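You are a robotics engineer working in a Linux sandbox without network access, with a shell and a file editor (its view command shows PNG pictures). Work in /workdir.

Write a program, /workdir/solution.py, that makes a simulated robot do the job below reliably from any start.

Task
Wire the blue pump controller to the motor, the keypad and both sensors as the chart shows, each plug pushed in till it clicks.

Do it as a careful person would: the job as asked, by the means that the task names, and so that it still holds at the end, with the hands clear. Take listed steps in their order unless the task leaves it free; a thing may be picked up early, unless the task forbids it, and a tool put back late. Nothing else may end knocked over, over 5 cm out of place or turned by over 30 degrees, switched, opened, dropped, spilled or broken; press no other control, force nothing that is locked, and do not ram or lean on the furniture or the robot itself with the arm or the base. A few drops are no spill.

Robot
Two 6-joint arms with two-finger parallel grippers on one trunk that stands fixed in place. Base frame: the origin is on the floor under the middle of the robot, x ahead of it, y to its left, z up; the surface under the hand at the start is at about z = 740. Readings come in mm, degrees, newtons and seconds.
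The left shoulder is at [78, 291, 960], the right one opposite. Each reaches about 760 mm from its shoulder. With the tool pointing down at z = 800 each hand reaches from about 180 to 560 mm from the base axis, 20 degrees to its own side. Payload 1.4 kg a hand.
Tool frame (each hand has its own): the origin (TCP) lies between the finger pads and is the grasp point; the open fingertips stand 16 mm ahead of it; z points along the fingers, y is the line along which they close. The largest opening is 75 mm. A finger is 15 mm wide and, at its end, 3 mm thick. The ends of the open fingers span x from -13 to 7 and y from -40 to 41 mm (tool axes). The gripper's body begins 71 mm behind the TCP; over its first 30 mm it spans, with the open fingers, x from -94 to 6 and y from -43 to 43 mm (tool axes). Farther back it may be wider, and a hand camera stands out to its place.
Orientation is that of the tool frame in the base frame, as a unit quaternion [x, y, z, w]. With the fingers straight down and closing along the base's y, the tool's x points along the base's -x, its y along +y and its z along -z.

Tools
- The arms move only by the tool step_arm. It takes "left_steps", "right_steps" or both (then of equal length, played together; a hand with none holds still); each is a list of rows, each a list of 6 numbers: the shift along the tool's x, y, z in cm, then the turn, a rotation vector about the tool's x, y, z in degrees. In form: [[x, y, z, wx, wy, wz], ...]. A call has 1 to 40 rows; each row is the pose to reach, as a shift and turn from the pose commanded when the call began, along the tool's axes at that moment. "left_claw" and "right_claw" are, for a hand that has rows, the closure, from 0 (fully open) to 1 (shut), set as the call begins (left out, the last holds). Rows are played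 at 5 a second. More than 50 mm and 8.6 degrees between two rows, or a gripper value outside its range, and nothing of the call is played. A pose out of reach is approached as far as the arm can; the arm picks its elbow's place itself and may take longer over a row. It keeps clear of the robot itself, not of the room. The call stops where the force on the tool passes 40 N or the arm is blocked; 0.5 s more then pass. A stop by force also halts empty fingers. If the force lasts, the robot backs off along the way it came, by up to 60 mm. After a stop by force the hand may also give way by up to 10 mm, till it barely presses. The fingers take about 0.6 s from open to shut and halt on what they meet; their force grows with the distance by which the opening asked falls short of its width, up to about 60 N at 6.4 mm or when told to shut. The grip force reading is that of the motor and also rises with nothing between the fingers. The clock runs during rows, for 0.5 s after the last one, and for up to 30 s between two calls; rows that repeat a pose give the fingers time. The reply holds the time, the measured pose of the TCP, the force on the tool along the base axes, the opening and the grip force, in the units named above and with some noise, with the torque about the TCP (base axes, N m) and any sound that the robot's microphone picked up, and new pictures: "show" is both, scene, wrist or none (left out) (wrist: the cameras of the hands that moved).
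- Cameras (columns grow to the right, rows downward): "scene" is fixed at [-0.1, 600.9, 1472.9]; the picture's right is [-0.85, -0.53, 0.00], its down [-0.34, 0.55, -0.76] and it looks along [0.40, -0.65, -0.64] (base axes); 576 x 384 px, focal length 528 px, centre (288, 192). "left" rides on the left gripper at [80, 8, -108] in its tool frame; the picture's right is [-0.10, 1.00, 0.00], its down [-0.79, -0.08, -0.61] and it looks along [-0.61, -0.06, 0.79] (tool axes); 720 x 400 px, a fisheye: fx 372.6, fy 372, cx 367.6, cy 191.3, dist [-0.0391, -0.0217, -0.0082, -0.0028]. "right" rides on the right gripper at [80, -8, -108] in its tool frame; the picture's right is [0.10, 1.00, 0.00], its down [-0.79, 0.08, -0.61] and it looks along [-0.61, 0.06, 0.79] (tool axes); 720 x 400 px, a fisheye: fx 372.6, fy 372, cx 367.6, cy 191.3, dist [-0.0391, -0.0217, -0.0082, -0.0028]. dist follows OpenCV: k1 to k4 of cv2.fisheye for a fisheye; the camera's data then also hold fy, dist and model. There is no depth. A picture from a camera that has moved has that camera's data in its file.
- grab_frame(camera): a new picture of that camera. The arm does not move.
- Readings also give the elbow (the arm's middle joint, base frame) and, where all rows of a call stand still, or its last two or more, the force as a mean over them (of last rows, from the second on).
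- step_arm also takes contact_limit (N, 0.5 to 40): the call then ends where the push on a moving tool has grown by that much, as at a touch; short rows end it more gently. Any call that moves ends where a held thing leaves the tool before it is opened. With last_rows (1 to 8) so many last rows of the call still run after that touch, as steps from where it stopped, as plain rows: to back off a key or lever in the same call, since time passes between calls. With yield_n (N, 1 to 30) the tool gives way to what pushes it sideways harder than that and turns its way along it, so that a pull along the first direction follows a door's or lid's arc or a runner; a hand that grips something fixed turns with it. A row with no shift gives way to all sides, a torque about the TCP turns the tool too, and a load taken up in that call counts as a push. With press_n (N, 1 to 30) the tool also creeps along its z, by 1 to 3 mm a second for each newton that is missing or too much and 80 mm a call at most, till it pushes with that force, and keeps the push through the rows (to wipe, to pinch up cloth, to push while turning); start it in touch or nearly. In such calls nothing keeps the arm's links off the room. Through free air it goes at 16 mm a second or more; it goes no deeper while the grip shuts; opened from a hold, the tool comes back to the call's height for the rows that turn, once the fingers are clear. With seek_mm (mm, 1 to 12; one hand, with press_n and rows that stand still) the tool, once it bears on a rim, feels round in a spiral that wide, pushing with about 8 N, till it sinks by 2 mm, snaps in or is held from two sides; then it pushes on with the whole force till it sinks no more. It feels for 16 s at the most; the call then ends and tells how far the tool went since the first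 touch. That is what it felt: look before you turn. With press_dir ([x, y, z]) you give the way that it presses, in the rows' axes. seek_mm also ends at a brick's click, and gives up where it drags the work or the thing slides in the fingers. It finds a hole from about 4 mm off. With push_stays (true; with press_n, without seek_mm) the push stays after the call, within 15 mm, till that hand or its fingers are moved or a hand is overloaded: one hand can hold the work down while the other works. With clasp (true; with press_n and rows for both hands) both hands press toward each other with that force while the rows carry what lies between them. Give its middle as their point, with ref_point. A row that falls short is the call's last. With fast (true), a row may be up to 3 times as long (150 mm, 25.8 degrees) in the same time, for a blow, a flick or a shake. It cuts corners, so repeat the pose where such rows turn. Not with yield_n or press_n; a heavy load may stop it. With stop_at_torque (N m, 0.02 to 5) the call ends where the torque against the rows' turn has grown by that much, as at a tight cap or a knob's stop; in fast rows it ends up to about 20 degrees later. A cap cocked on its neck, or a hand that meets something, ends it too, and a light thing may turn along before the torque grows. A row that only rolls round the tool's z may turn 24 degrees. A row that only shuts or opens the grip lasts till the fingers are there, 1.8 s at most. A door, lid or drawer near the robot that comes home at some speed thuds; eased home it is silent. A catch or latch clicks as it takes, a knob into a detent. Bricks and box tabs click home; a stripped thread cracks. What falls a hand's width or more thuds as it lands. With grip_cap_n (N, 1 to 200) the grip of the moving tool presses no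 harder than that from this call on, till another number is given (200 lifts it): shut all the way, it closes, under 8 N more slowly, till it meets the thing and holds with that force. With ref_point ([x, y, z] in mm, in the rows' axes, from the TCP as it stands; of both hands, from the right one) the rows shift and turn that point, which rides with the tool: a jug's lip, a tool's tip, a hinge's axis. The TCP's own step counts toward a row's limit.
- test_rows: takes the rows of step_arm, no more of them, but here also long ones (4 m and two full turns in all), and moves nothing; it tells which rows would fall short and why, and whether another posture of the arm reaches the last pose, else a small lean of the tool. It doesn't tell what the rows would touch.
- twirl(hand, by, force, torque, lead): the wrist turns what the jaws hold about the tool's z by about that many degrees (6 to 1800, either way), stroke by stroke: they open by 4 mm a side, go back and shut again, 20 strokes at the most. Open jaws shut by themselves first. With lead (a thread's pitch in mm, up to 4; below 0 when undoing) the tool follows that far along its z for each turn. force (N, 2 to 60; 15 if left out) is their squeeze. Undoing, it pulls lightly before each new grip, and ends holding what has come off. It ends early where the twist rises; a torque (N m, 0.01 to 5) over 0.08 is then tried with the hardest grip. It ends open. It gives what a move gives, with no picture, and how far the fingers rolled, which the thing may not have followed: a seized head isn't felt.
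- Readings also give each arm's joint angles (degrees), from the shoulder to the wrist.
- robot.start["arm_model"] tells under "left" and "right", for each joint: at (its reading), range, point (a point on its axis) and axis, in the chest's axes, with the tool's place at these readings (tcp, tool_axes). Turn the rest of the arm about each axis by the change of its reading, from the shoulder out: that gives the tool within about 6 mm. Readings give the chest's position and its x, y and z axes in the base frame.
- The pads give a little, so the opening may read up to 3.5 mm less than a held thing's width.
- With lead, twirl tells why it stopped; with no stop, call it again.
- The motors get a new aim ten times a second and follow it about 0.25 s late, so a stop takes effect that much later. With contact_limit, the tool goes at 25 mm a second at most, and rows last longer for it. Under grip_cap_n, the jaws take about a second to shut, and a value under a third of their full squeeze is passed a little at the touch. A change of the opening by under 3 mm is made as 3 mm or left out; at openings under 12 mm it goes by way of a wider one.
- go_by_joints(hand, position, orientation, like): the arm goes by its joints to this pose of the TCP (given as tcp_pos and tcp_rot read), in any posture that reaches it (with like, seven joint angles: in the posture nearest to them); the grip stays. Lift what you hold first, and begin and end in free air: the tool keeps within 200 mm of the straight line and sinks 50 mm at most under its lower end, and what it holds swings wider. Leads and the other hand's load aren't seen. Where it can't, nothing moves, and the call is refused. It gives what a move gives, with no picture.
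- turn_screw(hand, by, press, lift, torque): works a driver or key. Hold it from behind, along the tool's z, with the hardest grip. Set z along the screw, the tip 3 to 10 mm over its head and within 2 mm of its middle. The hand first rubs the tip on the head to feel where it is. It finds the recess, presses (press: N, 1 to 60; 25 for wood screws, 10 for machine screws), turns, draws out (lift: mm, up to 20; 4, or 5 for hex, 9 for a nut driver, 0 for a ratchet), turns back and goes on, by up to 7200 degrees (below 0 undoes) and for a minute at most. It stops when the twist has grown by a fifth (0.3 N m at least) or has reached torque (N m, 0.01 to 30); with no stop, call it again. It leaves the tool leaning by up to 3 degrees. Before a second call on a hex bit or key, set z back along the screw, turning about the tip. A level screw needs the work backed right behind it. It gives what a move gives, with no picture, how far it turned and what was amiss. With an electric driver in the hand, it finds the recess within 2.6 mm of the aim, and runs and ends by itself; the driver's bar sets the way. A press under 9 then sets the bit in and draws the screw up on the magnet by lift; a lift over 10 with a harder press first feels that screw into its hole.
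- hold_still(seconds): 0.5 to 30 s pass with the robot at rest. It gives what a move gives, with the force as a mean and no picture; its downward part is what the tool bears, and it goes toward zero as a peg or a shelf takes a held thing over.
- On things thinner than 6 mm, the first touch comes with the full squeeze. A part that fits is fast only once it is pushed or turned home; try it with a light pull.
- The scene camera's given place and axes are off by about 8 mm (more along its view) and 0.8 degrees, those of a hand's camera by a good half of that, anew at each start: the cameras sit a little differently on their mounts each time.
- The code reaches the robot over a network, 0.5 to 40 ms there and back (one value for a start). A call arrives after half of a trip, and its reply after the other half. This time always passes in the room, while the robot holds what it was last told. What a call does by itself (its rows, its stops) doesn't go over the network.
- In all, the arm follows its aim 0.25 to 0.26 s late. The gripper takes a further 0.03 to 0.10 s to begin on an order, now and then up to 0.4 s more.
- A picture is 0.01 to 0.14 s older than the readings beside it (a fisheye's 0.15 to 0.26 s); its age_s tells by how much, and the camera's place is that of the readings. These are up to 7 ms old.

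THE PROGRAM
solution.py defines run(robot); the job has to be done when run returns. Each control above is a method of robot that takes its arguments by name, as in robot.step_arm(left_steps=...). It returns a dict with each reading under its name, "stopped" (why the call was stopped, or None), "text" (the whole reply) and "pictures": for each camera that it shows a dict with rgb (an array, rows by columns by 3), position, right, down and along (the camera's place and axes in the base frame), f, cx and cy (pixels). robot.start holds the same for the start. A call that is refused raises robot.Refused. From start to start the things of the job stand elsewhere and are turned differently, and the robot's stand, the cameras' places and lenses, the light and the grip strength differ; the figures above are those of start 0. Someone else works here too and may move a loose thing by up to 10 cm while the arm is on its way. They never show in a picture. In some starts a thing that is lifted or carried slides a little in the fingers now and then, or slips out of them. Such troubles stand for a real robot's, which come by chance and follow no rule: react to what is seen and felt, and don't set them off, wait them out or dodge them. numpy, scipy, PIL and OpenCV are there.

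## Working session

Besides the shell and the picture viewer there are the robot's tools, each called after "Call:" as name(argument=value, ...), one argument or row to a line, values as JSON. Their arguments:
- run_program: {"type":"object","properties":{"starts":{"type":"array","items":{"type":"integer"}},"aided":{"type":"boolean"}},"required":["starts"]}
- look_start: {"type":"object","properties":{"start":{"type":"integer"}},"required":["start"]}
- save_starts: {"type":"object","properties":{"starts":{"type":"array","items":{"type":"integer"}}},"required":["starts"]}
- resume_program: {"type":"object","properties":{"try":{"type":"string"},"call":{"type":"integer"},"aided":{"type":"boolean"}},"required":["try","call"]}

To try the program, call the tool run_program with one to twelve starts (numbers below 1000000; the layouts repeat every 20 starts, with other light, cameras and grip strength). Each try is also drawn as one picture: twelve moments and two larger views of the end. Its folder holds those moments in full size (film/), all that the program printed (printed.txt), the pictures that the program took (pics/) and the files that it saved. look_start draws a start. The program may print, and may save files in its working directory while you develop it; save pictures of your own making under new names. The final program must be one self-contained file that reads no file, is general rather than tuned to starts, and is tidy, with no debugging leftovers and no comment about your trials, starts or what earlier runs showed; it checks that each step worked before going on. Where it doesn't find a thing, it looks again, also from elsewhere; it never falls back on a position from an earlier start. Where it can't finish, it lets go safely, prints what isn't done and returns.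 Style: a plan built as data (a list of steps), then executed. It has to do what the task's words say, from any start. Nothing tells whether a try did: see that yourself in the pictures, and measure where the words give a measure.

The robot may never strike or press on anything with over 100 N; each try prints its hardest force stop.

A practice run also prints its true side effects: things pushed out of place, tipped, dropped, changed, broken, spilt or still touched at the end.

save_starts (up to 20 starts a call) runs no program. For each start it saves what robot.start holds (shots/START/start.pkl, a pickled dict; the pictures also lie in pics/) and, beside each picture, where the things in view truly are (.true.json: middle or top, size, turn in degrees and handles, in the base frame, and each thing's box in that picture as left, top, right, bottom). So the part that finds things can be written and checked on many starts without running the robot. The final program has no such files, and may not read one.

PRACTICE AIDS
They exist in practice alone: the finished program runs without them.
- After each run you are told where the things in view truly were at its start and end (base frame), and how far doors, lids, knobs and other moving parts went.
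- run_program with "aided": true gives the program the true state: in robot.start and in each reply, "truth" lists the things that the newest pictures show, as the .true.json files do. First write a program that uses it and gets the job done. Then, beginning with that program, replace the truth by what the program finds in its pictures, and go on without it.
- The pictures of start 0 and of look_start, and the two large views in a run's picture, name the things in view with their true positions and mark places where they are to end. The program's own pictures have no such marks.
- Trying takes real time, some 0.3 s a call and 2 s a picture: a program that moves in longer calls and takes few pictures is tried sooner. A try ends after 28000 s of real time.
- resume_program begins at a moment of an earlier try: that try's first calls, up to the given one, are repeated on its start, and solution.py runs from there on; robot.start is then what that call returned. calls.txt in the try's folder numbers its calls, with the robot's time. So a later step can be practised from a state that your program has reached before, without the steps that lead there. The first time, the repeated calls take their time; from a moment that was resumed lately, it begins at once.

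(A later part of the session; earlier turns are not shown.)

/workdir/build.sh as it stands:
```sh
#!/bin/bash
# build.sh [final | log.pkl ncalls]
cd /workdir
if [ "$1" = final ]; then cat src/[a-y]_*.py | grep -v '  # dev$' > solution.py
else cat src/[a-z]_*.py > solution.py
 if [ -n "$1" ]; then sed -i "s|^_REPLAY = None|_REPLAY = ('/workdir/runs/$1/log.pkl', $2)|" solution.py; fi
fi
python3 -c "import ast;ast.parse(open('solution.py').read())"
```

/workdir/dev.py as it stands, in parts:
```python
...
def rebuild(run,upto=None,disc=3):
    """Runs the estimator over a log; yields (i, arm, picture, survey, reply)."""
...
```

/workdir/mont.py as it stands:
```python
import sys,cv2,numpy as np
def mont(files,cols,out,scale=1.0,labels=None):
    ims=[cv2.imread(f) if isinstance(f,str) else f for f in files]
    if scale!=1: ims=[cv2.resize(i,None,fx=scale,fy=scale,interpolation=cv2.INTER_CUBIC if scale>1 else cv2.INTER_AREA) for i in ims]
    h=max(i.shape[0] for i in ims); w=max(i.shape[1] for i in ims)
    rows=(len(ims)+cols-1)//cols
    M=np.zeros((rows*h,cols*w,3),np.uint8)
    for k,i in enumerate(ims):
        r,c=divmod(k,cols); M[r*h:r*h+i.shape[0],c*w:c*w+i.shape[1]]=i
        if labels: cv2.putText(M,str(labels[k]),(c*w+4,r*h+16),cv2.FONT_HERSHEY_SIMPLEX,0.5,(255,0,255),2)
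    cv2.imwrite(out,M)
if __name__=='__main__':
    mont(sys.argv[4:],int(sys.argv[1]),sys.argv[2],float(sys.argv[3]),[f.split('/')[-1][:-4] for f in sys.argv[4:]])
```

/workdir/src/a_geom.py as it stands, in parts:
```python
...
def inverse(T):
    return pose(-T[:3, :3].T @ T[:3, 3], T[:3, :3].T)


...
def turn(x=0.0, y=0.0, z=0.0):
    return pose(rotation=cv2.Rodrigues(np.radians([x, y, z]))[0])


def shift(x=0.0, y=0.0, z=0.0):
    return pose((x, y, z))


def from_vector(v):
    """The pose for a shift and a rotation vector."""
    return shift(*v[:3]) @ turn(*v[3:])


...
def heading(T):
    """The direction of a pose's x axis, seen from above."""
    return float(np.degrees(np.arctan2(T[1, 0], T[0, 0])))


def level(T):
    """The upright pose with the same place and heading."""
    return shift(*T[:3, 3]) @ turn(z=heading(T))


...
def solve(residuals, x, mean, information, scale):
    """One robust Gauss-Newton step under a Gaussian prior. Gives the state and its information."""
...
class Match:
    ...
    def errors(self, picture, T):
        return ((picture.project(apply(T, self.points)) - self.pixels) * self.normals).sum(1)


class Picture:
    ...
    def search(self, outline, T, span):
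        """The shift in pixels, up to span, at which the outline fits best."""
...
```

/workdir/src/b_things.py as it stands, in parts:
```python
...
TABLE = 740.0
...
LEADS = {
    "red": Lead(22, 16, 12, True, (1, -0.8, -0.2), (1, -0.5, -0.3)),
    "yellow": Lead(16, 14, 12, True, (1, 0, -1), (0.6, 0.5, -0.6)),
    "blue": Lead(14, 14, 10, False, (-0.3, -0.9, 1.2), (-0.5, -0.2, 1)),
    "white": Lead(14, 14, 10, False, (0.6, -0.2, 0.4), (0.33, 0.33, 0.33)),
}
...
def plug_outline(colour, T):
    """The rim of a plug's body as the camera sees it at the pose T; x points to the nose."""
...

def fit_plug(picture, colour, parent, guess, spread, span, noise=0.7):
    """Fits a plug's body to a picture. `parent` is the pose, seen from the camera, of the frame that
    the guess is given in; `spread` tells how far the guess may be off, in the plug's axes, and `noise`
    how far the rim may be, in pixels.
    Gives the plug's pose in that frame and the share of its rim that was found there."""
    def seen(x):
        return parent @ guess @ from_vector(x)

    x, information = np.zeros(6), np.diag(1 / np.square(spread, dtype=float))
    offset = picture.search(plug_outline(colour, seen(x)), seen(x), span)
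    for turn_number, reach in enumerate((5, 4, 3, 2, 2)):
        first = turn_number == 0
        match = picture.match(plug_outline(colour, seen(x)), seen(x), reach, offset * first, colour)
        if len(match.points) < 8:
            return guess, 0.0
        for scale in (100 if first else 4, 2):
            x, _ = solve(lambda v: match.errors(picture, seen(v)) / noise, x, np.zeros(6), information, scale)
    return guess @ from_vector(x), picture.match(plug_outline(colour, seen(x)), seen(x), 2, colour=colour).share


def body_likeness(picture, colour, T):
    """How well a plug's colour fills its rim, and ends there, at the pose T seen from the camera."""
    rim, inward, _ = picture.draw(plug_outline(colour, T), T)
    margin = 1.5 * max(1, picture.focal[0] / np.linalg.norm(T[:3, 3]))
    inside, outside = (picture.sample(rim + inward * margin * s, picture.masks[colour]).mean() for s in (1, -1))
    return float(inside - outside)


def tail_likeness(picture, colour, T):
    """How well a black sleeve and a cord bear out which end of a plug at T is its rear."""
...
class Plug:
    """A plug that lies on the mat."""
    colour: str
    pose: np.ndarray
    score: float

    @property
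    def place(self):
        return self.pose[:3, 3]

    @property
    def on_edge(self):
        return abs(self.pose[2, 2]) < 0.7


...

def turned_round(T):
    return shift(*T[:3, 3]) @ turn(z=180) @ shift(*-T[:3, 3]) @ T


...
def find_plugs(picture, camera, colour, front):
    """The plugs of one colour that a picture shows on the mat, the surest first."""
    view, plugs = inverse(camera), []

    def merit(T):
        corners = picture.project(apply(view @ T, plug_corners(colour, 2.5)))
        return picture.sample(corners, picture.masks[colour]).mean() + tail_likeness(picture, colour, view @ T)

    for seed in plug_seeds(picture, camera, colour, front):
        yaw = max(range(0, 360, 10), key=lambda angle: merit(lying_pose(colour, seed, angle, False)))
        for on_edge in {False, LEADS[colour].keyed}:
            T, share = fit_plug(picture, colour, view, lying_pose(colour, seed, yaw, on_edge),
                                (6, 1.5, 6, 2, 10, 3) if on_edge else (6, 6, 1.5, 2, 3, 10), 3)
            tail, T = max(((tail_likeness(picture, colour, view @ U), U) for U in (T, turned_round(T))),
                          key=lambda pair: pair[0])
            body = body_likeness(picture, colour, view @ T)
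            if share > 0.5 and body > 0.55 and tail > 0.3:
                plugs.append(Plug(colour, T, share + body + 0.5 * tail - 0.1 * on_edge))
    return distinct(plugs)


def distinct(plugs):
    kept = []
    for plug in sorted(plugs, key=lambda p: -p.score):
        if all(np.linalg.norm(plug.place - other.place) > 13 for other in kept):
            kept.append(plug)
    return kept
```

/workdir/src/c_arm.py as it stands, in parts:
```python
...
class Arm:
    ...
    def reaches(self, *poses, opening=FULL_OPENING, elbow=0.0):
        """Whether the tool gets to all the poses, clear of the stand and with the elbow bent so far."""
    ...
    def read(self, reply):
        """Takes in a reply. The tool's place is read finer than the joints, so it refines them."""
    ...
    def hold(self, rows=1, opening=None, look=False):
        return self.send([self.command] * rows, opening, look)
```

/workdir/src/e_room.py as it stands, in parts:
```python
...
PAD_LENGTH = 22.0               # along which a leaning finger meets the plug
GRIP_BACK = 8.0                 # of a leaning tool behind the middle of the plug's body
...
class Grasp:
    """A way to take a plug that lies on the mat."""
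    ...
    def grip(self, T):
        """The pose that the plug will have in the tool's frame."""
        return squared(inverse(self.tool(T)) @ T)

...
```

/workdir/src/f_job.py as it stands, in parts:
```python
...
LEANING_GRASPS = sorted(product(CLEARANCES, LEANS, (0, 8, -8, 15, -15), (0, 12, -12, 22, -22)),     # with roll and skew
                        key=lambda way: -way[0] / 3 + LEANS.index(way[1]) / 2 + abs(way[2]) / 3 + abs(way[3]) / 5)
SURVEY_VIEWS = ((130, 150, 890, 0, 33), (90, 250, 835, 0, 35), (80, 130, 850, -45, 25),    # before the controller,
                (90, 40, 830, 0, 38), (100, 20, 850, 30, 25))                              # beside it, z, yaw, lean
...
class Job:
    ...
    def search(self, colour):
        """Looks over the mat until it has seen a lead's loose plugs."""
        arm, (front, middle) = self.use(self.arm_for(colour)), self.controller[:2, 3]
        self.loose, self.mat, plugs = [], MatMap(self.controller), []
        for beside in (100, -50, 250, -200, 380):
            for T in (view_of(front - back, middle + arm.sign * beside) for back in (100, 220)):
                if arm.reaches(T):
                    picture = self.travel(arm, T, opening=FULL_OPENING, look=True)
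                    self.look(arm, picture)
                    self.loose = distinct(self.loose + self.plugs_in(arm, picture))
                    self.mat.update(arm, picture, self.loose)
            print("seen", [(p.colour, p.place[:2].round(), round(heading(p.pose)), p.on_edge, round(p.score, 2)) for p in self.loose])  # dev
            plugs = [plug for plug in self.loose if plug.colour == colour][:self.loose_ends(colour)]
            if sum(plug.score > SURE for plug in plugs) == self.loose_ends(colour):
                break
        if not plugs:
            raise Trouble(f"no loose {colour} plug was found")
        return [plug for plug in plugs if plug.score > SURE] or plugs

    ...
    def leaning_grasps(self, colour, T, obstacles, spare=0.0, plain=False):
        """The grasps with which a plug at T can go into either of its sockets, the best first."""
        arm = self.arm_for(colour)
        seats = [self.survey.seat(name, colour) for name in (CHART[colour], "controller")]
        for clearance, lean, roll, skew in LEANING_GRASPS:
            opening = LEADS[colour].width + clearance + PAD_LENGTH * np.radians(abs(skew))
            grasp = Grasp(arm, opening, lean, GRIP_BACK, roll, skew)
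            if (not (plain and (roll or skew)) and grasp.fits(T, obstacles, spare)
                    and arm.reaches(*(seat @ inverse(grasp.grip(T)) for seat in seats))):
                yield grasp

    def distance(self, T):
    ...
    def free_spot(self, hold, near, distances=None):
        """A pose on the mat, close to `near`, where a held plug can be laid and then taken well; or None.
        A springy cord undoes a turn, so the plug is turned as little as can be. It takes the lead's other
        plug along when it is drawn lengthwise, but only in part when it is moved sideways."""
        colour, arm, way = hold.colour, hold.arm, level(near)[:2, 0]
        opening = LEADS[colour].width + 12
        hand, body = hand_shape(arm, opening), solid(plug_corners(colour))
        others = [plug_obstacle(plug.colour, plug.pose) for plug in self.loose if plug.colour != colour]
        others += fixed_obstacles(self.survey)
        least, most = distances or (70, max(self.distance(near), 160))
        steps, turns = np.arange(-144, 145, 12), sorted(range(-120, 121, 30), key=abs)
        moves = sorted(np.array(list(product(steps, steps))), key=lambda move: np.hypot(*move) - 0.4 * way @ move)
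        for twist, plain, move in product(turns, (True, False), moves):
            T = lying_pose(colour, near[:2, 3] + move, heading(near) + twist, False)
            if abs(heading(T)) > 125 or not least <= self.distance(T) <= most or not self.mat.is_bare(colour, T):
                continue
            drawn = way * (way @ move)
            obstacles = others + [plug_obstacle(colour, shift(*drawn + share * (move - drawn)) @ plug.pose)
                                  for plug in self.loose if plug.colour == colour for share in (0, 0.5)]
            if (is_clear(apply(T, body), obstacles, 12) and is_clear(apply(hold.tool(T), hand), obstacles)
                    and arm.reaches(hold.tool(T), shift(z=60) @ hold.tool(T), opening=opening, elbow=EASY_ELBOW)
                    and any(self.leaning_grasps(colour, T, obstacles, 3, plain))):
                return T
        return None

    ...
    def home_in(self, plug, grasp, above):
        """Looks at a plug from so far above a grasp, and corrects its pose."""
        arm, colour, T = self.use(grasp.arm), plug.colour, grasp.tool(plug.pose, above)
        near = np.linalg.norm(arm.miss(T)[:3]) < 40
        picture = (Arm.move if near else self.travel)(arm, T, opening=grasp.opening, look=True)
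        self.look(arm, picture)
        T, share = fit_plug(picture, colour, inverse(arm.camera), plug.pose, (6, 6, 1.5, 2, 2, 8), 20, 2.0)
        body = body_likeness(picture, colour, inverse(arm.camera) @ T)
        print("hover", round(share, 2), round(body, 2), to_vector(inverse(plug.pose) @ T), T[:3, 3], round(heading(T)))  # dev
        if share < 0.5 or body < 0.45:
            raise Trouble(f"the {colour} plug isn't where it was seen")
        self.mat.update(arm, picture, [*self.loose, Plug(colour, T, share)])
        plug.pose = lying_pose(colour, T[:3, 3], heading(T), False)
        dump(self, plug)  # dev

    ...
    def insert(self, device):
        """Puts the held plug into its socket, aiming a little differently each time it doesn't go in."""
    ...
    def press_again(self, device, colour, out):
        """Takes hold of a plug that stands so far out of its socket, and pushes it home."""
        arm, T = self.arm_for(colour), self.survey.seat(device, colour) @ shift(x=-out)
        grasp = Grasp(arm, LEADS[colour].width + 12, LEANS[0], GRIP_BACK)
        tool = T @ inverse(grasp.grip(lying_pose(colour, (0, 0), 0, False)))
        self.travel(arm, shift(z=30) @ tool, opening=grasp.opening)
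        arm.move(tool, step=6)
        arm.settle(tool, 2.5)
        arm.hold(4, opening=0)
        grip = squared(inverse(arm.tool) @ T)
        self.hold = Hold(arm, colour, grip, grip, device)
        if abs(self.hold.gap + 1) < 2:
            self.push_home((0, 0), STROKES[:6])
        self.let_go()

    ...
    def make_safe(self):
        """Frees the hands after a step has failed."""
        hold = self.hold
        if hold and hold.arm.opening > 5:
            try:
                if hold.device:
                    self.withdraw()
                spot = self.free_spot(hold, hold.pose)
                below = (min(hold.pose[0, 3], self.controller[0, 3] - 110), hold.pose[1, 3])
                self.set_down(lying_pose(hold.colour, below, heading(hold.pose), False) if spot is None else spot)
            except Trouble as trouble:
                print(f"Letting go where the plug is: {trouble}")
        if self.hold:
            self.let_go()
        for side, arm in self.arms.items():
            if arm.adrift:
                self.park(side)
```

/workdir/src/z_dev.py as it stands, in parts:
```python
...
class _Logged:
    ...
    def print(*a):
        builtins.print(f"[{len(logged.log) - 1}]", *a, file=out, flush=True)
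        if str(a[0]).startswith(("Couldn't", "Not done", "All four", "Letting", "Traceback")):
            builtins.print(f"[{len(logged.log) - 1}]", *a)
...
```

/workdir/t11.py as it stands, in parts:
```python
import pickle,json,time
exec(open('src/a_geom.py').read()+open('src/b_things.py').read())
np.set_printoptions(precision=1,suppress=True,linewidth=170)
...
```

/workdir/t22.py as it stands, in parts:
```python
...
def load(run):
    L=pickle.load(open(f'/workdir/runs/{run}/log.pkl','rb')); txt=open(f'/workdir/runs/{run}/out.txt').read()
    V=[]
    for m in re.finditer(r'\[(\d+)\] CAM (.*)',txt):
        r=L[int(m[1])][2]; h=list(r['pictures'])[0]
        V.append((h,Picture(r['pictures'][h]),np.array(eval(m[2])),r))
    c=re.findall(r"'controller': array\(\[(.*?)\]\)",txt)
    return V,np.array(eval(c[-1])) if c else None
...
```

View /workdir/tmp/pv.png

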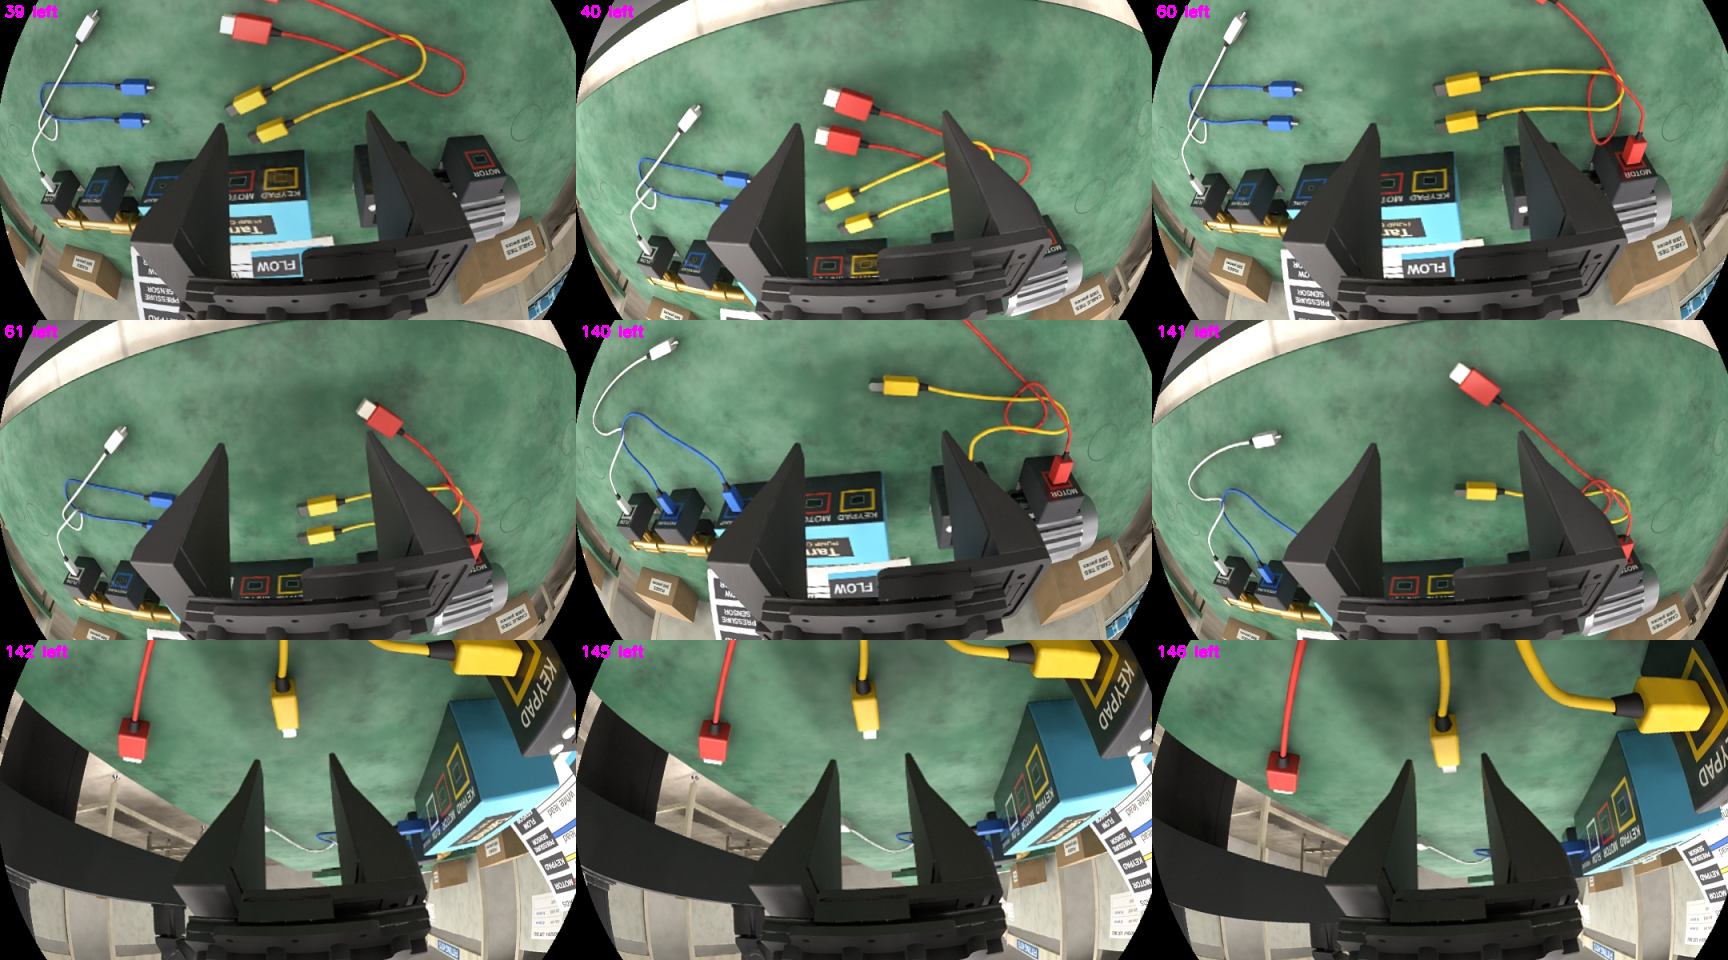

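View /workdir/shots/8/pics/000_scene.png

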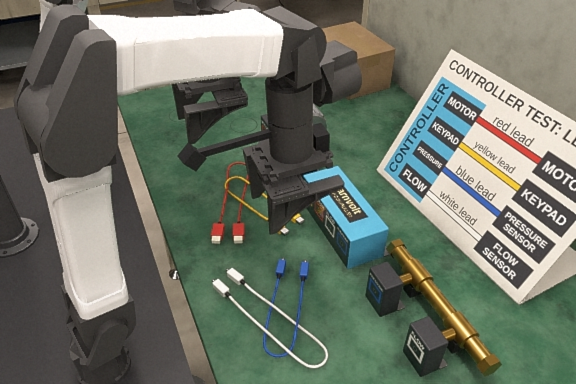

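```bash
cd /workdir; python3 - <<'E'
import pickle,numpy as np
L=pickle.load(open('runs/023_start8/log.pkl','rb'))
for i in (39,121,127,129,139,140,141,142,146,149,152,158,165,191):
    print(i,[t for t in L[i][2].get('truth',[]) if t['name']=='yellow plug'])
E
python3 - <<'E'
import pickle,numpy as np,cv2,sys
sys.path.insert(0,'/workdir')
from mont import mont
L=pickle.load(open('/workdir/runs/023_start8/log.pkl','rb'))
ims=[];lab=[]
for i in (39,121,123,126,140,141,146,149,152,157,158,159,165,190,191):
    r=L[i][2]
    for h,p in r.get('pictures',{}).items():
        im=np.ascontiguousarray(np.asarray(p['rgb'])[...,::-1])
        for t in r['truth']:
            if t['name']=='yellow plug':
                b=t.get('box') or t.get('boxes')
                print(i,h,b)
E
```

```text
39 [{'name': 'yellow plug', 'centre': [412.0, -51.0, 747.0], 'size': [16.0, 14.0, 55.0], 'yaw': -159.0, 'tilt': 90, 'foot_top_z': [740.0, 754.0]}, {'name': 'yellow plug', 'centre': [454.0, -34.0, 747.0], 'size': [16.0, 14.0, 55.0], 'yaw': -161.0, 'tilt': 90, 'foot_top_z': [740.0, 754.0]}]
121 [{'name': 'yellow plug', 'centre': [399.0, 24.0, 747.0], 'size': [16.0, 14.0, 55.0], 'yaw': -174.0, 'tilt': 90, 'foot_top_z': [740.0, 754.0]}, {'name': 'yellow plug', 'centre': [442.0, 22.0, 747.0], 'size': [16.0, 14.0, 55.0], 'yaw': -173.0, 'tilt': 90, 'foot_top_z': [740.0, 754.0]}]
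127 [{'name': 'yellow plug', 'centre': [379.0, 15.0, 748.0], 'size': [16.0, 14.0, 55.0], 'yaw': -180.0, 'tilt': 90, 'foot_top_z': [740.0, 756.0]}, {'name': 'yellow plug', 'centre': [405.0, 39.0, 812.0], 'size': [16.0, 14.0, 55.0], 'yaw': -91.0, 'tilt': 91, 'foot_top_z': [805.0, 820.0]}]
129 [{'name': 'yellow plug', 'centre': [379.0, 23.0, 748.0], 'size': [16.0, 14.0, 55.0], 'yaw': 154.0, 'tilt': 90, 'foot_top_z': [740.0, 756.0]}, {'name': 'yellow plug', 'centre': [451.0, 88.0, 786.0], 'size': [16.0, 14.0, 55.0], 'yaw': -90.0, 'tilt': 90, 'foot_top_z': [779.0, 793.0]}]
139 [{'name': 'yellow plug', 'centre': [380.0, 25.0, 748.0], 'size': [16.0, 14.0, 55.0], 'yaw': 158.0, 'tilt': 90, 'foot_top_z': [740.0, 756.0]}, {'name': 'yellow plug', 'centre': [475.0, 90.0, 784.0], 'size': [16.0, 14.0, 55.0], 'yaw': -90.0, 'tilt': 91, 'foot_top_z': [777.0, 792.0]}]
140 [{'name': 'yellow plug', 'centre': [380.0, 25.0, 748.0], 'size': [16.0, 14.0, 55.0], 'yaw': 158.0, 'tilt': 90, 'foot_top_z': [740.0, 756.0]}, {'name': 'yellow plug', 'centre': [475.0, 90.0, 784.0], 'size': [16.0, 14.0, 55.0], 'yaw': -90.0, 'tilt': 91, 'foot_top_z': [777.0, 792.0]}]
141 [{'name': 'yellow plug', 'centre': [380.0, 25.0, 748.0], 'size': [16.0, 14.0, 55.0], 'yaw': 158.0, 'tilt': 90, 'foot_top_z': [740.0, 756.0]}, {'name': 'yellow plug', 'centre': [475.0, 90.0, 784.0], 'size': [16.0, 14.0, 55.0], 'yaw': -90.0, 'tilt': 91, 'foot_top_z': [777.0, 792.0]}]
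142 [{'name': 'yellow plug', 'centre': [380.0, 25.0, 748.0], 'size': [16.0, 14.0, 55.0], 'yaw': 158.0, 'tilt': 90, 'foot_top_z': [740.0, 756.0]}, {'name': 'yellow plug', 'centre': [475.0, 90.0, 784.0], 'size': [16.0, 14.0, 55.0], 'yaw': -90.0, 'tilt': 91, 'foot_top_z': [777.0, 792.0]}]
146 [{'name': 'yellow plug', 'centre': [380.0, 25.0, 748.0], 'size': [16.0, 14.0, 55.0], 'yaw': 158.0, 'tilt': 90, 'foot_top_z': [740.0, 756.0]}, {'name': 'yellow plug', 'centre': [475.0, 90.0, 784.0], 'size': [16.0, 14.0, 55.0], 'yaw': -90.0, 'tilt': 91, 'foot_top_z': [777.0, 792.0]}]
149 [{'name': 'yellow plug', 'centre': [379.0, 28.0, 807.0], 'size': [16.0, 14.0, 55.0], 'yaw': 127.0, 'tilt': 89, 'foot_top_z': [798.0, 815.0]}, {'name': 'yellow plug', 'centre': [475.0, 90.0, 784.0], 'size': [16.0, 14.0, 55.0], 'yaw': -90.0, 'tilt': 91, 'foot_top_z': [777.0, 792.0]}]
152 [{'name': 'yellow plug', 'centre': [450.0, -28.0, 785.0], 'size': [16.0, 14.0, 55.0], 'yaw': -173.0, 'tilt': 88, 'foot_top_z': [776.0, 794.0]}, {'name': 'yellow plug', 'centre': [475.0, 90.0, 785.0], 'size': [16.0, 14.0, 55.0], 'yaw': -90.0, 'tilt': 91, 'foot_top_z': [777.0, 792.0]}]
158 [{'name': 'yellow plug', 'centre': [399.0, -52.0, 750.0], 'size': [16.0, 14.0, 55.0], 'yaw': 43.0, 'tilt': 90, 'foot_top_z': [740.0, 761.0]}, {'name': 'yellow plug', 'centre': [475.0, 90.0, 785.0], 'size': [16.0, 14.0, 55.0], 'yaw': -90.0, 'tilt': 91, 'foot_top_z': [777.0, 792.0]}]
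165 [{'name': 'yellow plug', 'centre': [399.0, -52.0, 750.0], 'size': [16.0, 14.0, 55.0], 'yaw': 43.0, 'tilt': 90, 'foot_top_z': [740.0, 761.0]}, {'name': 'yellow plug', 'centre': [475.0, 90.0, 785.0], 'size': [16.0, 14.0, 55.0], 'yaw': -90.0, 'tilt': 91, 'foot_top_z': [777.0, 792.0]}]
191 [{'name': 'yellow plug', 'centre': [414.0, -67.0, 750.0], 'size': [16.0, 14.0, 55.0], 'yaw': 28.0, 'tilt': 90, 'foot_top_z': [740.0, 761.0]}, {'name': 'yellow plug', 'centre': [475.0, 90.0, 785.0], 'size': [16.0, 14.0, 55.0], 'yaw': -90.0, 'tilt': 91, 'foot_top_z': [777.0, 792.0]}]
39 left None
39 left None
121 left None
121 left None
123 left None
123 left None
126 left None
126 left None
140 left None
140 left None
141 left None
141 left None
146 left None
146 left None
149 left None
149 left None
152 left None
152 left None
157 left None
157 left None
158 left None
158 left None
159 left None
159 left None
165 left None
165 left None
190 right None
190 right None
191 right None
191 right None
```

```bash
cd /workdir; python3 - <<'E'
import pickle,numpy as np,cv2,sys
sys.path.insert(0,'/workdir')
from mont import mont
L=pickle.load(open('/workdir/runs/023_start8/log.pkl','rb'))
ims=[];lab=[]
for i in (123,126,128,129,146,149,151,152,159,165,48,49):
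    r=L[i][2]
    for h,p in r.get('pictures',{}).items():
        im=np.ascontiguousarray(np.asarray(p['rgb'])[...,::-1])
        ims.append(cv2.resize(im[40:220,280:460],None,fx=2.4,fy=2.4,interpolation=cv2.INTER_CUBIC));lab.append(str(i))
mont(ims,4,'/workdir/tmp/pv.png',1.0,lab)
E
```

```text
(no output)
```

View /workdir/tmp/pv.png

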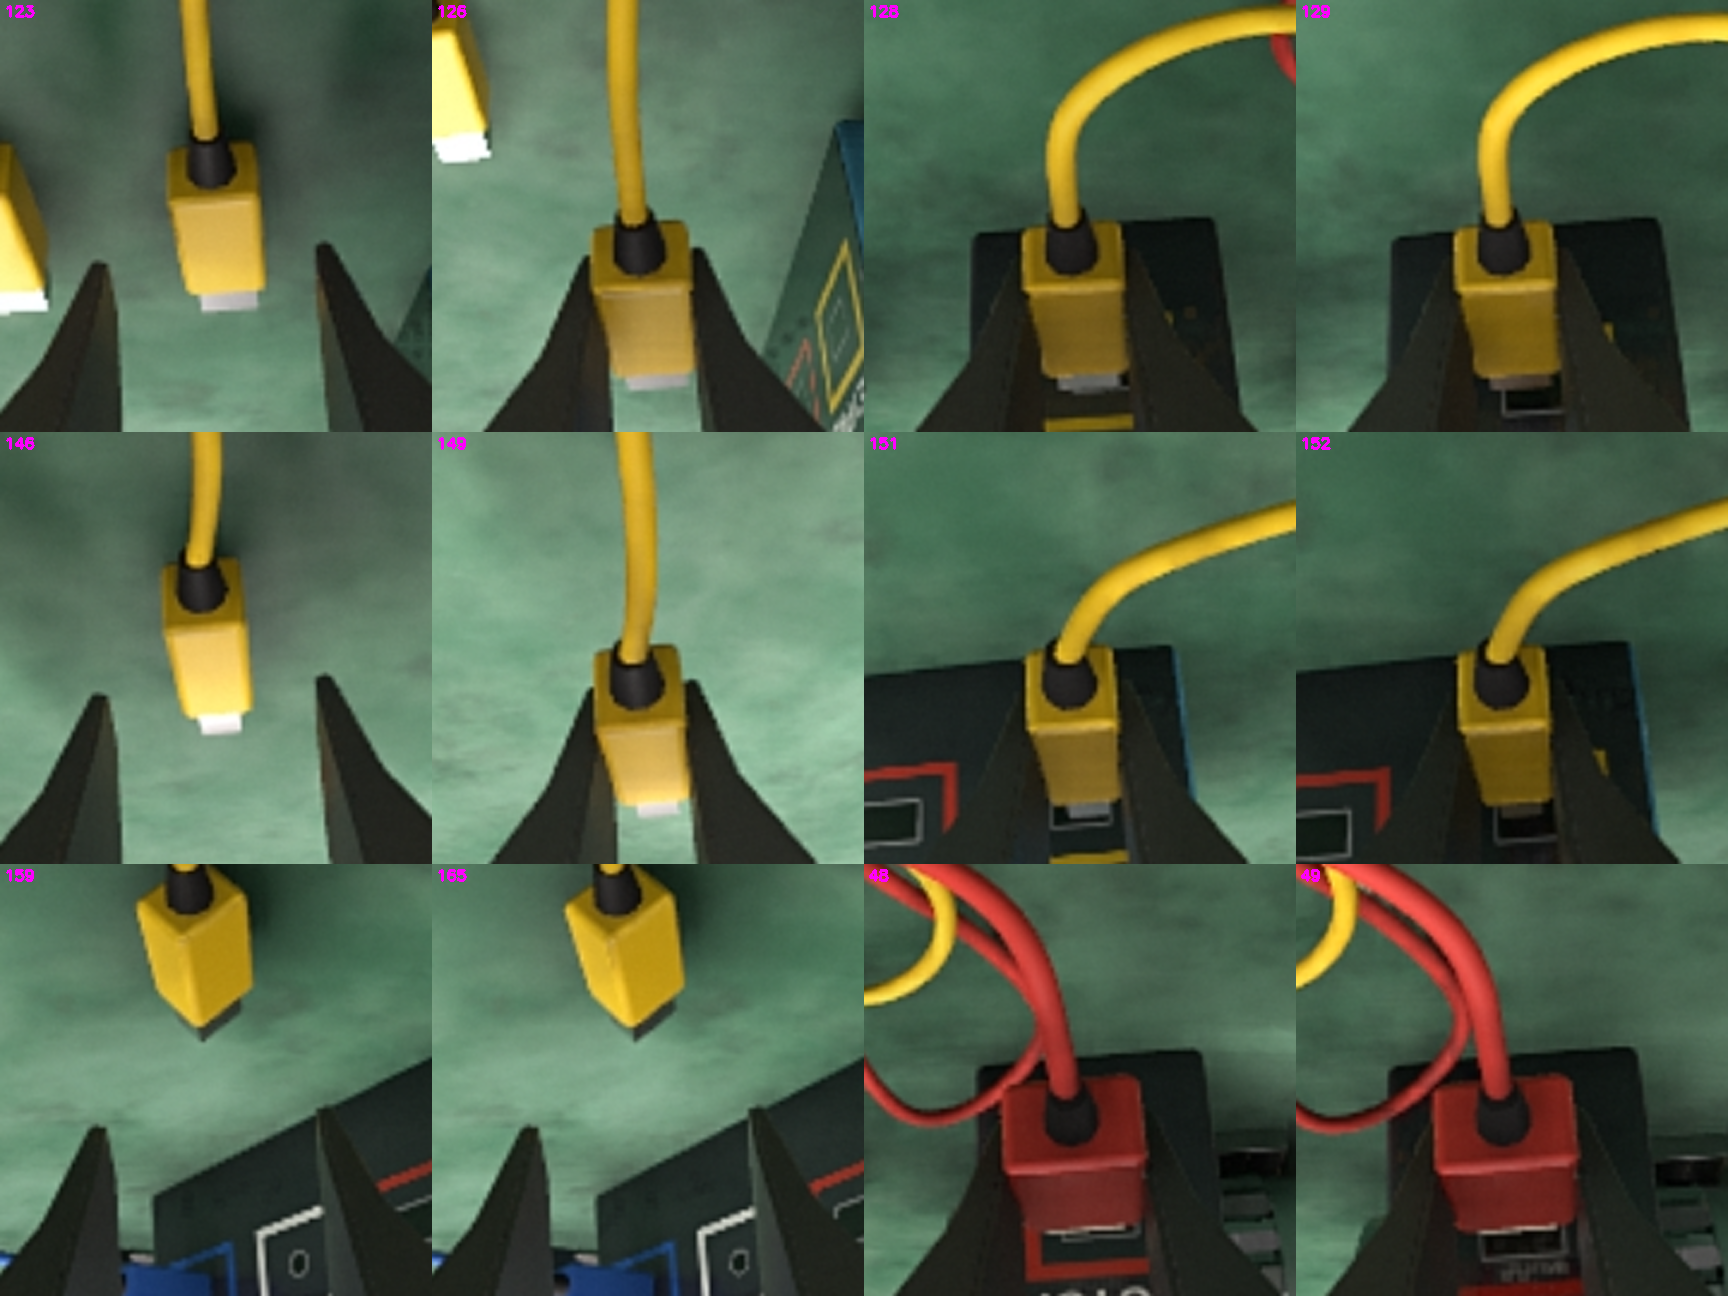

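```bash
cd /workdir; cat > t32.py <<'E'
import pickle,sys,glob,numpy as np
H={'red':16,'yellow':14,'blue':14,'white':14}
for f in sorted(sum([glob.glob(f'runs/{p}*/log.pkl') for p in sys.argv[1:]],[])):
    L=pickle.load(open(f,'rb')); out={}
    for i,(n,k,r) in enumerate(L):
        for t in r.get('truth',[]):
            c=t['name'].split()[0]
            if t['name'].endswith(' plug') and t['centre'][2]<756 and t['foot_top_z'][0]<741 and abs(t['tilt']-90)<3:
                h=t['foot_top_z'][1]-t['foot_top_z'][0]
                if h>H[c]+1.5: out.setdefault((c,h),[]).append(i)
    print(f.split('/')[1],{k:(v[0],v[-1],len(v)) for k,v in out.items()})
E
python3 t32.py 018 019 02
```

```text
018_start0 {}
018_start13 {}
018_start2 {}
018_start8 {}
019_start13 {}
020_start12 {}
020_start13 {('blue', 18.0): (80, 80, 1)}
020_start15 {('white', 16.0): (21, 24, 2)}
020_start17 {}
020_start19 {('white', 16.0): (152, 152, 1)}
020_start3 {('blue', 17.0): (72, 72, 1), ('yellow', 17.0): (129, 129, 1), ('blue', 19.0): (281, 281, 1)}
021_start0 {}
022_start13 {}
022_start19 {('yellow', 16.0): (134, 134, 1)}
022_start3 {('red', 18.0): (45, 45, 1), ('blue', 18.0): (73, 73, 1), ('yellow', 20.0): (120, 120, 1)}
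022_start6 {('yellow', 17.0): (135, 136, 2)}
023_start1 {}
023_start18 {('blue', 16.0): (88, 88, 1), ('yellow', 17.0): (136, 136, 1)}
023_start3 {('yellow', 16.0): (118, 118, 1)}
023_start4 {('red', 19.0): (0, 45, 46)}
023_start7 {('blue', 16.0): (94, 94, 1)}
023_start8 {('yellow', 16.0): (127, 148, 22), ('yellow', 21.0): (155, 235, 78), ('yellow', 20.0): (174, 176, 3)}
024_start0 {('yellow', 16.0): (139, 139, 1)}
024_start10 {}
024_start11 {}
024_start14 {}
024_start16 {}
024_start2 {}
024_start5 {}
024_start9 {}
```

```bash
cd /workdir; cat dev.py; cat t31.py | head -40; grep -h hover runs/02[34]*/out.txt | awk '{print $3, $4}' | sort -n | head -30
```

```text
import pickle,json,time,sys,glob
exec(''.join(open(f).read() for f in sorted(glob.glob('/workdir/src/[a-y]_*.py'))))
np.set_printoptions(precision=2,suppress=True,linewidth=190)
from mont import mont
class Fake:
    def __init__(s,start): s.start=start
def bgr(p): return np.ascontiguousarray(p.rgb[...,::-1].astype(np.uint8))
def dots(im,px,col=(255,0,255),k=1,o=(0,0)):
    for a in (np.asarray(px).reshape(-1,2)-o+.5)*k-.5: cv2.circle(im,tuple(np.round(a).astype(int)),1 if k>1.5 else 0,col,-1)
def crop(p,box,k): return cv2.resize(bgr(p)[box[1]:box[3],box[0]:box[2]],None,fx=k,fy=k,interpolation=cv2.INTER_CUBIC)
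def ray(p,uv):
    m=(np.asarray(uv,float)-p.centre)/p.focal; d=np.linalg.norm(m,axis=-1)+1e-9
    t=np.linspace(0,1.3,600); t=np.interp(d,p.radius(t),t)
    return np.concatenate([m*(np.sin(t)/d)[...,None],np.cos(t)[...,None]],-1)
def rebuild(run,upto=None,disc=3):
    """Runs the estimator over a log; yields (i, arm, picture, survey, reply)."""
    L=pickle.load(open(f'/workdir/runs/{run}/log.pkl','rb')); f=Fake(L[0][2])
    arms={h:Arm(f,h) for h in('left','right')}; S=Survey(list(arms.values())); n={'left':0,'right':0}
    for h,a in arms.items(): S.fit_mount(a,Picture(f.start['pictures'][h]))
    for i,(name,k,r) in enumerate(L[1:upto],1):
        if 'left_tcp_pos' not in r: continue
        h='left' if 'left_steps' in k else 'right'; a=arms[h]; a.read(r); p=None
        if h in r['pictures']:
            p=Picture(r['pictures'][h]); n[h]+=1
            if n[h]<=disc and len(S.found)<5: S.discover(a,p)
            S.refine(a,p)
        yield i,a,p,S,r
from t30 import *
def fakemat(job,P):
    m=MatMap(job.controller); m.bare[:]=1; m.bare[:,:30]=0
    for p in P:
        c=apply(inverse(m.frame),plug_hull(p.colour,p.pose,3))[:,:2]/CELL; cv2.fillConvexPoly(m.bare,cv2.convexHull(c.round().astype(np.int32)),0)
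        c=(apply(inverse(m.frame)@p.pose,[(-26,0,0),(-150 if p.colour in('blue','yellow') else -210,0,0)])[:,:2]/CELL).round().astype(int)
        cv2.line(m.bare,tuple(c[0]),tuple(c[1]),0,2)
    return m
for s in range(20):
    job,P=make(s)
    for c in ('white','red','blue','yellow'):
        p=max([p for p in P if p.colour==c],key=lambda p:p.place[0]); job.loose=[q for q in P if q is not p]; obs=job.obstacles(); job.mat=fakemat(job,P)
        t=time.time(); g=next(job.leaning_grasps(c,p.pose,obs),None)
        h=f'{s:2d} {c:6s} d={job.distance(p.pose):3.0f} h={heading(p.pose):4.0f}'
        if g is None:
            try:
                g,spot=job.upright_grasp(p,p.pose,None); print(h,'STAGE',g.arm.side,round(g.opening),g.back,g.roll,g.skew,(inverse(p.pose)@spot)[:2,3],round(job.distance(spot)),round(heading(spot)),round(time.time()-t,1))
            except Trouble as e: print(h,e,time.time()-t)
        elif g.roll or g.skew or g.opening<LEADS[c].width+20 or g.lean!=35: print(h,round(g.opening-LEADS[c].width),g.lean,g.roll,g.skew)
        job.survey.occupied.add((CHART[c],c)); P=[q for q in P if q.colour!=c]
0.28 0.55
0.32 0.54
0.34 0.41
0.39 0.79
0.51 0.62
0.52 0.57
0.61 0.74
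0.63 0.94
0.68 0.93
0.68 0.93
0.7 0.9
0.7 0.9
0.74 0.81
0.77 0.83
0.79 0.92
0.81 0.83
0.81 0.86
0.83 0.86
0.84 0.77
0.84 0.83
0.84 0.86
0.85 0.78
0.85 0.81
0.85 0.82
0.85 0.85
0.86 0.79
0.86 0.85
0.87 0.82
0.87 0.84
0.87 0.84
```

```bash
cd /workdir; mkdir -p old/v3; cp src/* old/v3/; python3 - <<'E'
import re
p='src/b_things.py'; s=open(p).read()
a=s.index('def fit_plug('); b=s.index('def body_likeness')
s=s[:a]+'''def fit_plug(picture, colour, parent, guess, spread, span, noise=0.7, roll=0.0):
    """Fits a plug's body to a picture. `parent` is the pose, seen from the camera, of the frame that
    the guess is given in; `spread` tells how far the guess may be off, in its own axes, and `noise`
    how far the rim may be, in pixels. The plug may be rolled about its length from the guess.
    Gives the plug's pose in that frame and the share of its rim that was found there."""
    def placed(x):
        return guess @ from_vector(x) @ turn(x=roll)

    def seen(x):
        return parent @ placed(x)

    x, information = np.zeros(6), np.diag(1 / np.square(spread, dtype=float))
    offset = picture.search(plug_outline(colour, seen(x)), seen(x), span)
    for turn_number, reach in enumerate((5, 4, 3, 2, 2)):
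        first = turn_number == 0
        match = picture.match(plug_outline(colour, seen(x)), seen(x), reach, offset * first, colour)
        if len(match.points) < 8:
            return placed(0 * x), 0.0
        for scale in (100 if first else 4, 2):
            x, _ = solve(lambda v: match.errors(picture, seen(v)) / noise, x, np.zeros(6), information, scale)
    return placed(x), picture.match(plug_outline(colour, seen(x)), seen(x), 2, colour=colour).share


'''+s[b:]
a=s.index('''
    @property
    def on_edge'''); b=s.index('def turned_round')
s=s[:a]+'''

def roll_of(T):
    return float(np.degrees(np.arctan2(T[2, 1], T[2, 2])))


def lying_pose(colour, place, yaw, roll=0.0):
    lead, T = LEADS[colour], turn(z=yaw) @ turn(x=roll)
    return shift(place[0], place[1], TABLE + abs(T[2, 1:3]) @ (lead.width, lead.height) / 2) @ T


def fit_lying(picture, camera, colour, place, yaw, span, noise):
    """Fits a plug that lies near a place: flat, or rolled over by a twist in its cord.
    Gives its pose, the share of its rim that was found and how well its colour fills the rim."""
    view, period, fits = inverse(camera), 180 if LEADS[colour].keyed else 90, []
    for roll in range(0, period, 30):
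        T, share = fit_plug(picture, colour, view, level(lying_pose(colour, place, yaw, roll)),
                            (6, 6, 1.5, 10 if roll else 2, 3, 10), span, noise, roll)
        body = body_likeness(picture, colour, view @ T)
        fits.append((share + body - 0.2 * bool(roll), T @ turn(x=-period * round(roll_of(T) / period)), share, body))
        if share + body > 1.6:
            break
    return max(fits, key=lambda fit: fit[0])[1:]


'''+s[b:]
a=s.index('''        yaw = max(range(0, 360, 10)'''); b=s.index('    return distinct(plugs)')
s=s[:a]+'''        yaw = max(range(0, 360, 10), key=lambda angle: merit(lying_pose(colour, seed, angle)))
        T, share, body = fit_lying(picture, camera, colour, seed, yaw, 3, 0.7)
        tail, T = max(((tail_likeness(picture, colour, view @ U), U) for U in (T, turned_round(T))), key=lambda pair: pair[0])
        if share > 0.5 and body > 0.55 and tail > 0.3:
            plugs.append(Plug(colour, T, share + body + 0.5 * tail))
'''+s[b:]
open(p,'w').write(s)
E
cat > t33.py <<'E'
from dev import *
import re
for run in sys.argv[1:]:
    txt=open(f'runs/{run}/out.txt').read()
    hov={int(m[1]):m for m in re.finditer(r'\[(\d+)\] hover (\S+) (\S+) \[.*?\] \[(.*?)\] (\S+)',txt)}
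    for i,a,p,S,r in rebuild(run):
        if i in hov:
            m=hov[i]; place=np.array(m[4].split(),float); yaw=float(m[5])
            t=min([t for t in r['truth'] if t['name'].endswith('plug')],key=lambda t:np.linalg.norm(np.array(t['centre'])-place))
            c=t['name'].split()[0]
            t0=time.time();T,sh,bo=fit_lying(p,a.camera,c,place+(2,-2,0),yaw+3,20,2.0)
            if sh<0.8 or abs(roll_of(T))>5: print(run,i,c,m[2],m[3],'->',round(sh,2),round(bo,2),T[:3,3],round(heading(T)),'roll',round(roll_of(T)),'| true',t['centre'],t['foot_top_z'],round(time.time()-t0,2))
E
python3 t33.py 023_start8 023_start4 & python3 t33.py 023_start3 023_start18; wait
```

```text
023_start8 142 yellow 0.39 0.79 -> 0.84 0.8 [375.59  34.56 749.27] -100 roll 84 | true [380.0, 25.0, 748.0] [740.0, 756.0] 0.12
023_start8 145 yellow 0.52 0.57 -> 0.84 0.77 [375.79  35.12 749.6 ] -100 roll 85 | true [380.0, 25.0, 748.0] [740.0, 756.0] 0.2
023_start8 146 yellow 0.51 0.62 -> 0.91 0.82 [375.62  32.29 748.02] -98 roll 90 | true [380.0, 25.0, 748.0] [740.0, 756.0] 0.3
023_start8 159 yellow 0.28 0.55 -> 0.92 0.83 [396.66 -43.27 750.42] -46 roll -41 | true [399.0, -52.0, 750.0] [740.0, 761.0] 0.27
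023_start8 162 yellow 0.32 0.54 -> 0.92 0.83 [396.64 -43.25 750.51] -46 roll -41 | true [399.0, -52.0, 750.0] [740.0, 761.0] 0.21
023_start8 165 yellow 0.34 0.41 -> 0.92 0.82 [396.89 -43.63 750.25] -46 roll -40 | true [399.0, -52.0, 750.0] [740.0, 761.0] 0.17
023_start8 220 yellow 0.68 0.93 -> 0.92 0.81 [413.03 -59.37 749.33] -62 roll -61 | true [414.0, -67.0, 750.0] [740.0, 761.0] 0.17
023_start8 223 yellow 0.63 0.94 -> 0.92 0.82 [413.04 -59.44 749.4 ] -62 roll -61 | true [414.0, -67.0, 750.0] [740.0, 761.0] 0.18
023_start8 226 yellow 0.68 0.93 -> 0.92 0.8 [412.94 -59.38 749.41] -61 roll -61 | true [414.0, -67.0, 750.0] [740.0, 761.0] 0.18
023_start8 229 yellow 0.7 0.9 -> 0.92 0.81 [412.99 -59.44 749.33] -62 roll -61 | true [414.0, -67.0, 750.0] [740.0, 761.0] 0.17
023_start8 232 yellow 0.7 0.9 -> 0.92 0.81 [413.05 -59.53 749.32] -62 roll -61 | true [414.0, -67.0, 750.0] [740.0, 761.0] 0.17
```

```bash
cd /workdir; python3 - <<'E'
p='src/f_job.py'; s=open(p).read()
def rep(a,b,n=1):
    global s
    assert s.count(a)==n,(a,s.count(a)); s=s.replace(a,b)
rep("round(heading(p.pose)), p.on_edge, round(p.score, 2))","round(heading(p.pose)), round(roll_of(p.pose)), round(p.score, 2))")
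rep('''        for clearance, lean, roll, skew in LEANING_GRASPS:
            opening = LEADS[colour].width + clearance + PAD_LENGTH * np.radians(abs(skew))
            grasp = Grasp(arm, opening, lean, GRIP_BACK, roll, skew)
            if (not (plain and (roll or skew)) and grasp.fits(T, obstacles, spare)
                    and arm.reaches(*(seat @ inverse(grasp.grip(T)) for seat in seats))):
                yield grasp
''','''        rolled = roll_of(T)
        for clearance, lean, roll, skew in LEANING_GRASPS:
            opening = LEADS[colour].width + clearance + PAD_LENGTH * np.radians(abs(skew))
            grasp = Grasp(arm, opening, lean, GRIP_BACK, roll + rolled - np.clip(rolled, -20, 20), skew)
            if (not (plain and (roll or skew)) and abs(grasp.roll) < MAX_ROLL and abs(grasp.roll - rolled) < SQUARING
                    and grasp.fits(T, obstacles, spare)
                    and arm.reaches(*(seat @ inverse(grasp.grip(T)) for seat in seats))):
                yield grasp
''')
rep('''SURVEY_VIEWS =''','''MAX_ROLL = 40.0                 # of a hand that takes a plug off the mat
SQUARING = 30.0                 # a plug that is rolled by less against the fingers is turned square as they shut
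SURVEY_VIEWS =''')
rep('''        T, share = fit_plug(picture, colour, inverse(arm.camera), plug.pose, (6, 6, 1.5, 2, 2, 8), 20, 2.0)
        body = body_likeness(picture, colour, inverse(arm.camera) @ T)
''','''        T, share, body = fit_lying(picture, arm.camera, colour, plug.place, heading(plug.pose), 20, 2.0)
''')
rep("round(heading(T)))  # dev\n        if share < 0.5","round(heading(T)), round(roll_of(T)))  # dev\n        if share < 0.5")
rep("plug.pose = lying_pose(colour, T[:3, 3], heading(T), False)","plug.pose = lying_pose(colour, T[:3, 3], heading(T), roll_of(T) * (abs(roll_of(T)) > 10))")
rep("heading(near) + twist, False)","heading(near) + twist)")
rep("lying_pose(colour, (0, 0), 0, False)","lying_pose(colour, (0, 0), 0)")
rep("heading(hold.pose), False)","heading(hold.pose))")
open(p,'w').write(s)
E
grep -n "023_start8" -r runs/023_start8/calls.txt | head -2; sed -n 150,165p runs/023_start8/calls.txt | cut -c1-150; ./build.sh 023_start8 156
```

```text
150 434.3 s step_arm
151 437.5 s step_arm
152 439.5 s step_arm
153 442.5 s step_arm
154 443.6 s step_arm
155 445.0 s step_arm
156 446.5 s step_arm
157 449.1 s step_arm
158 451.4 s step_arm
159 457.4 s step_arm
160 462.7 s step_arm
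161 464.9 s step_arm
162 470.9 s step_arm
163 476.3 s step_arm
164 478.6 s step_arm
165 484.7 s step_arm
```

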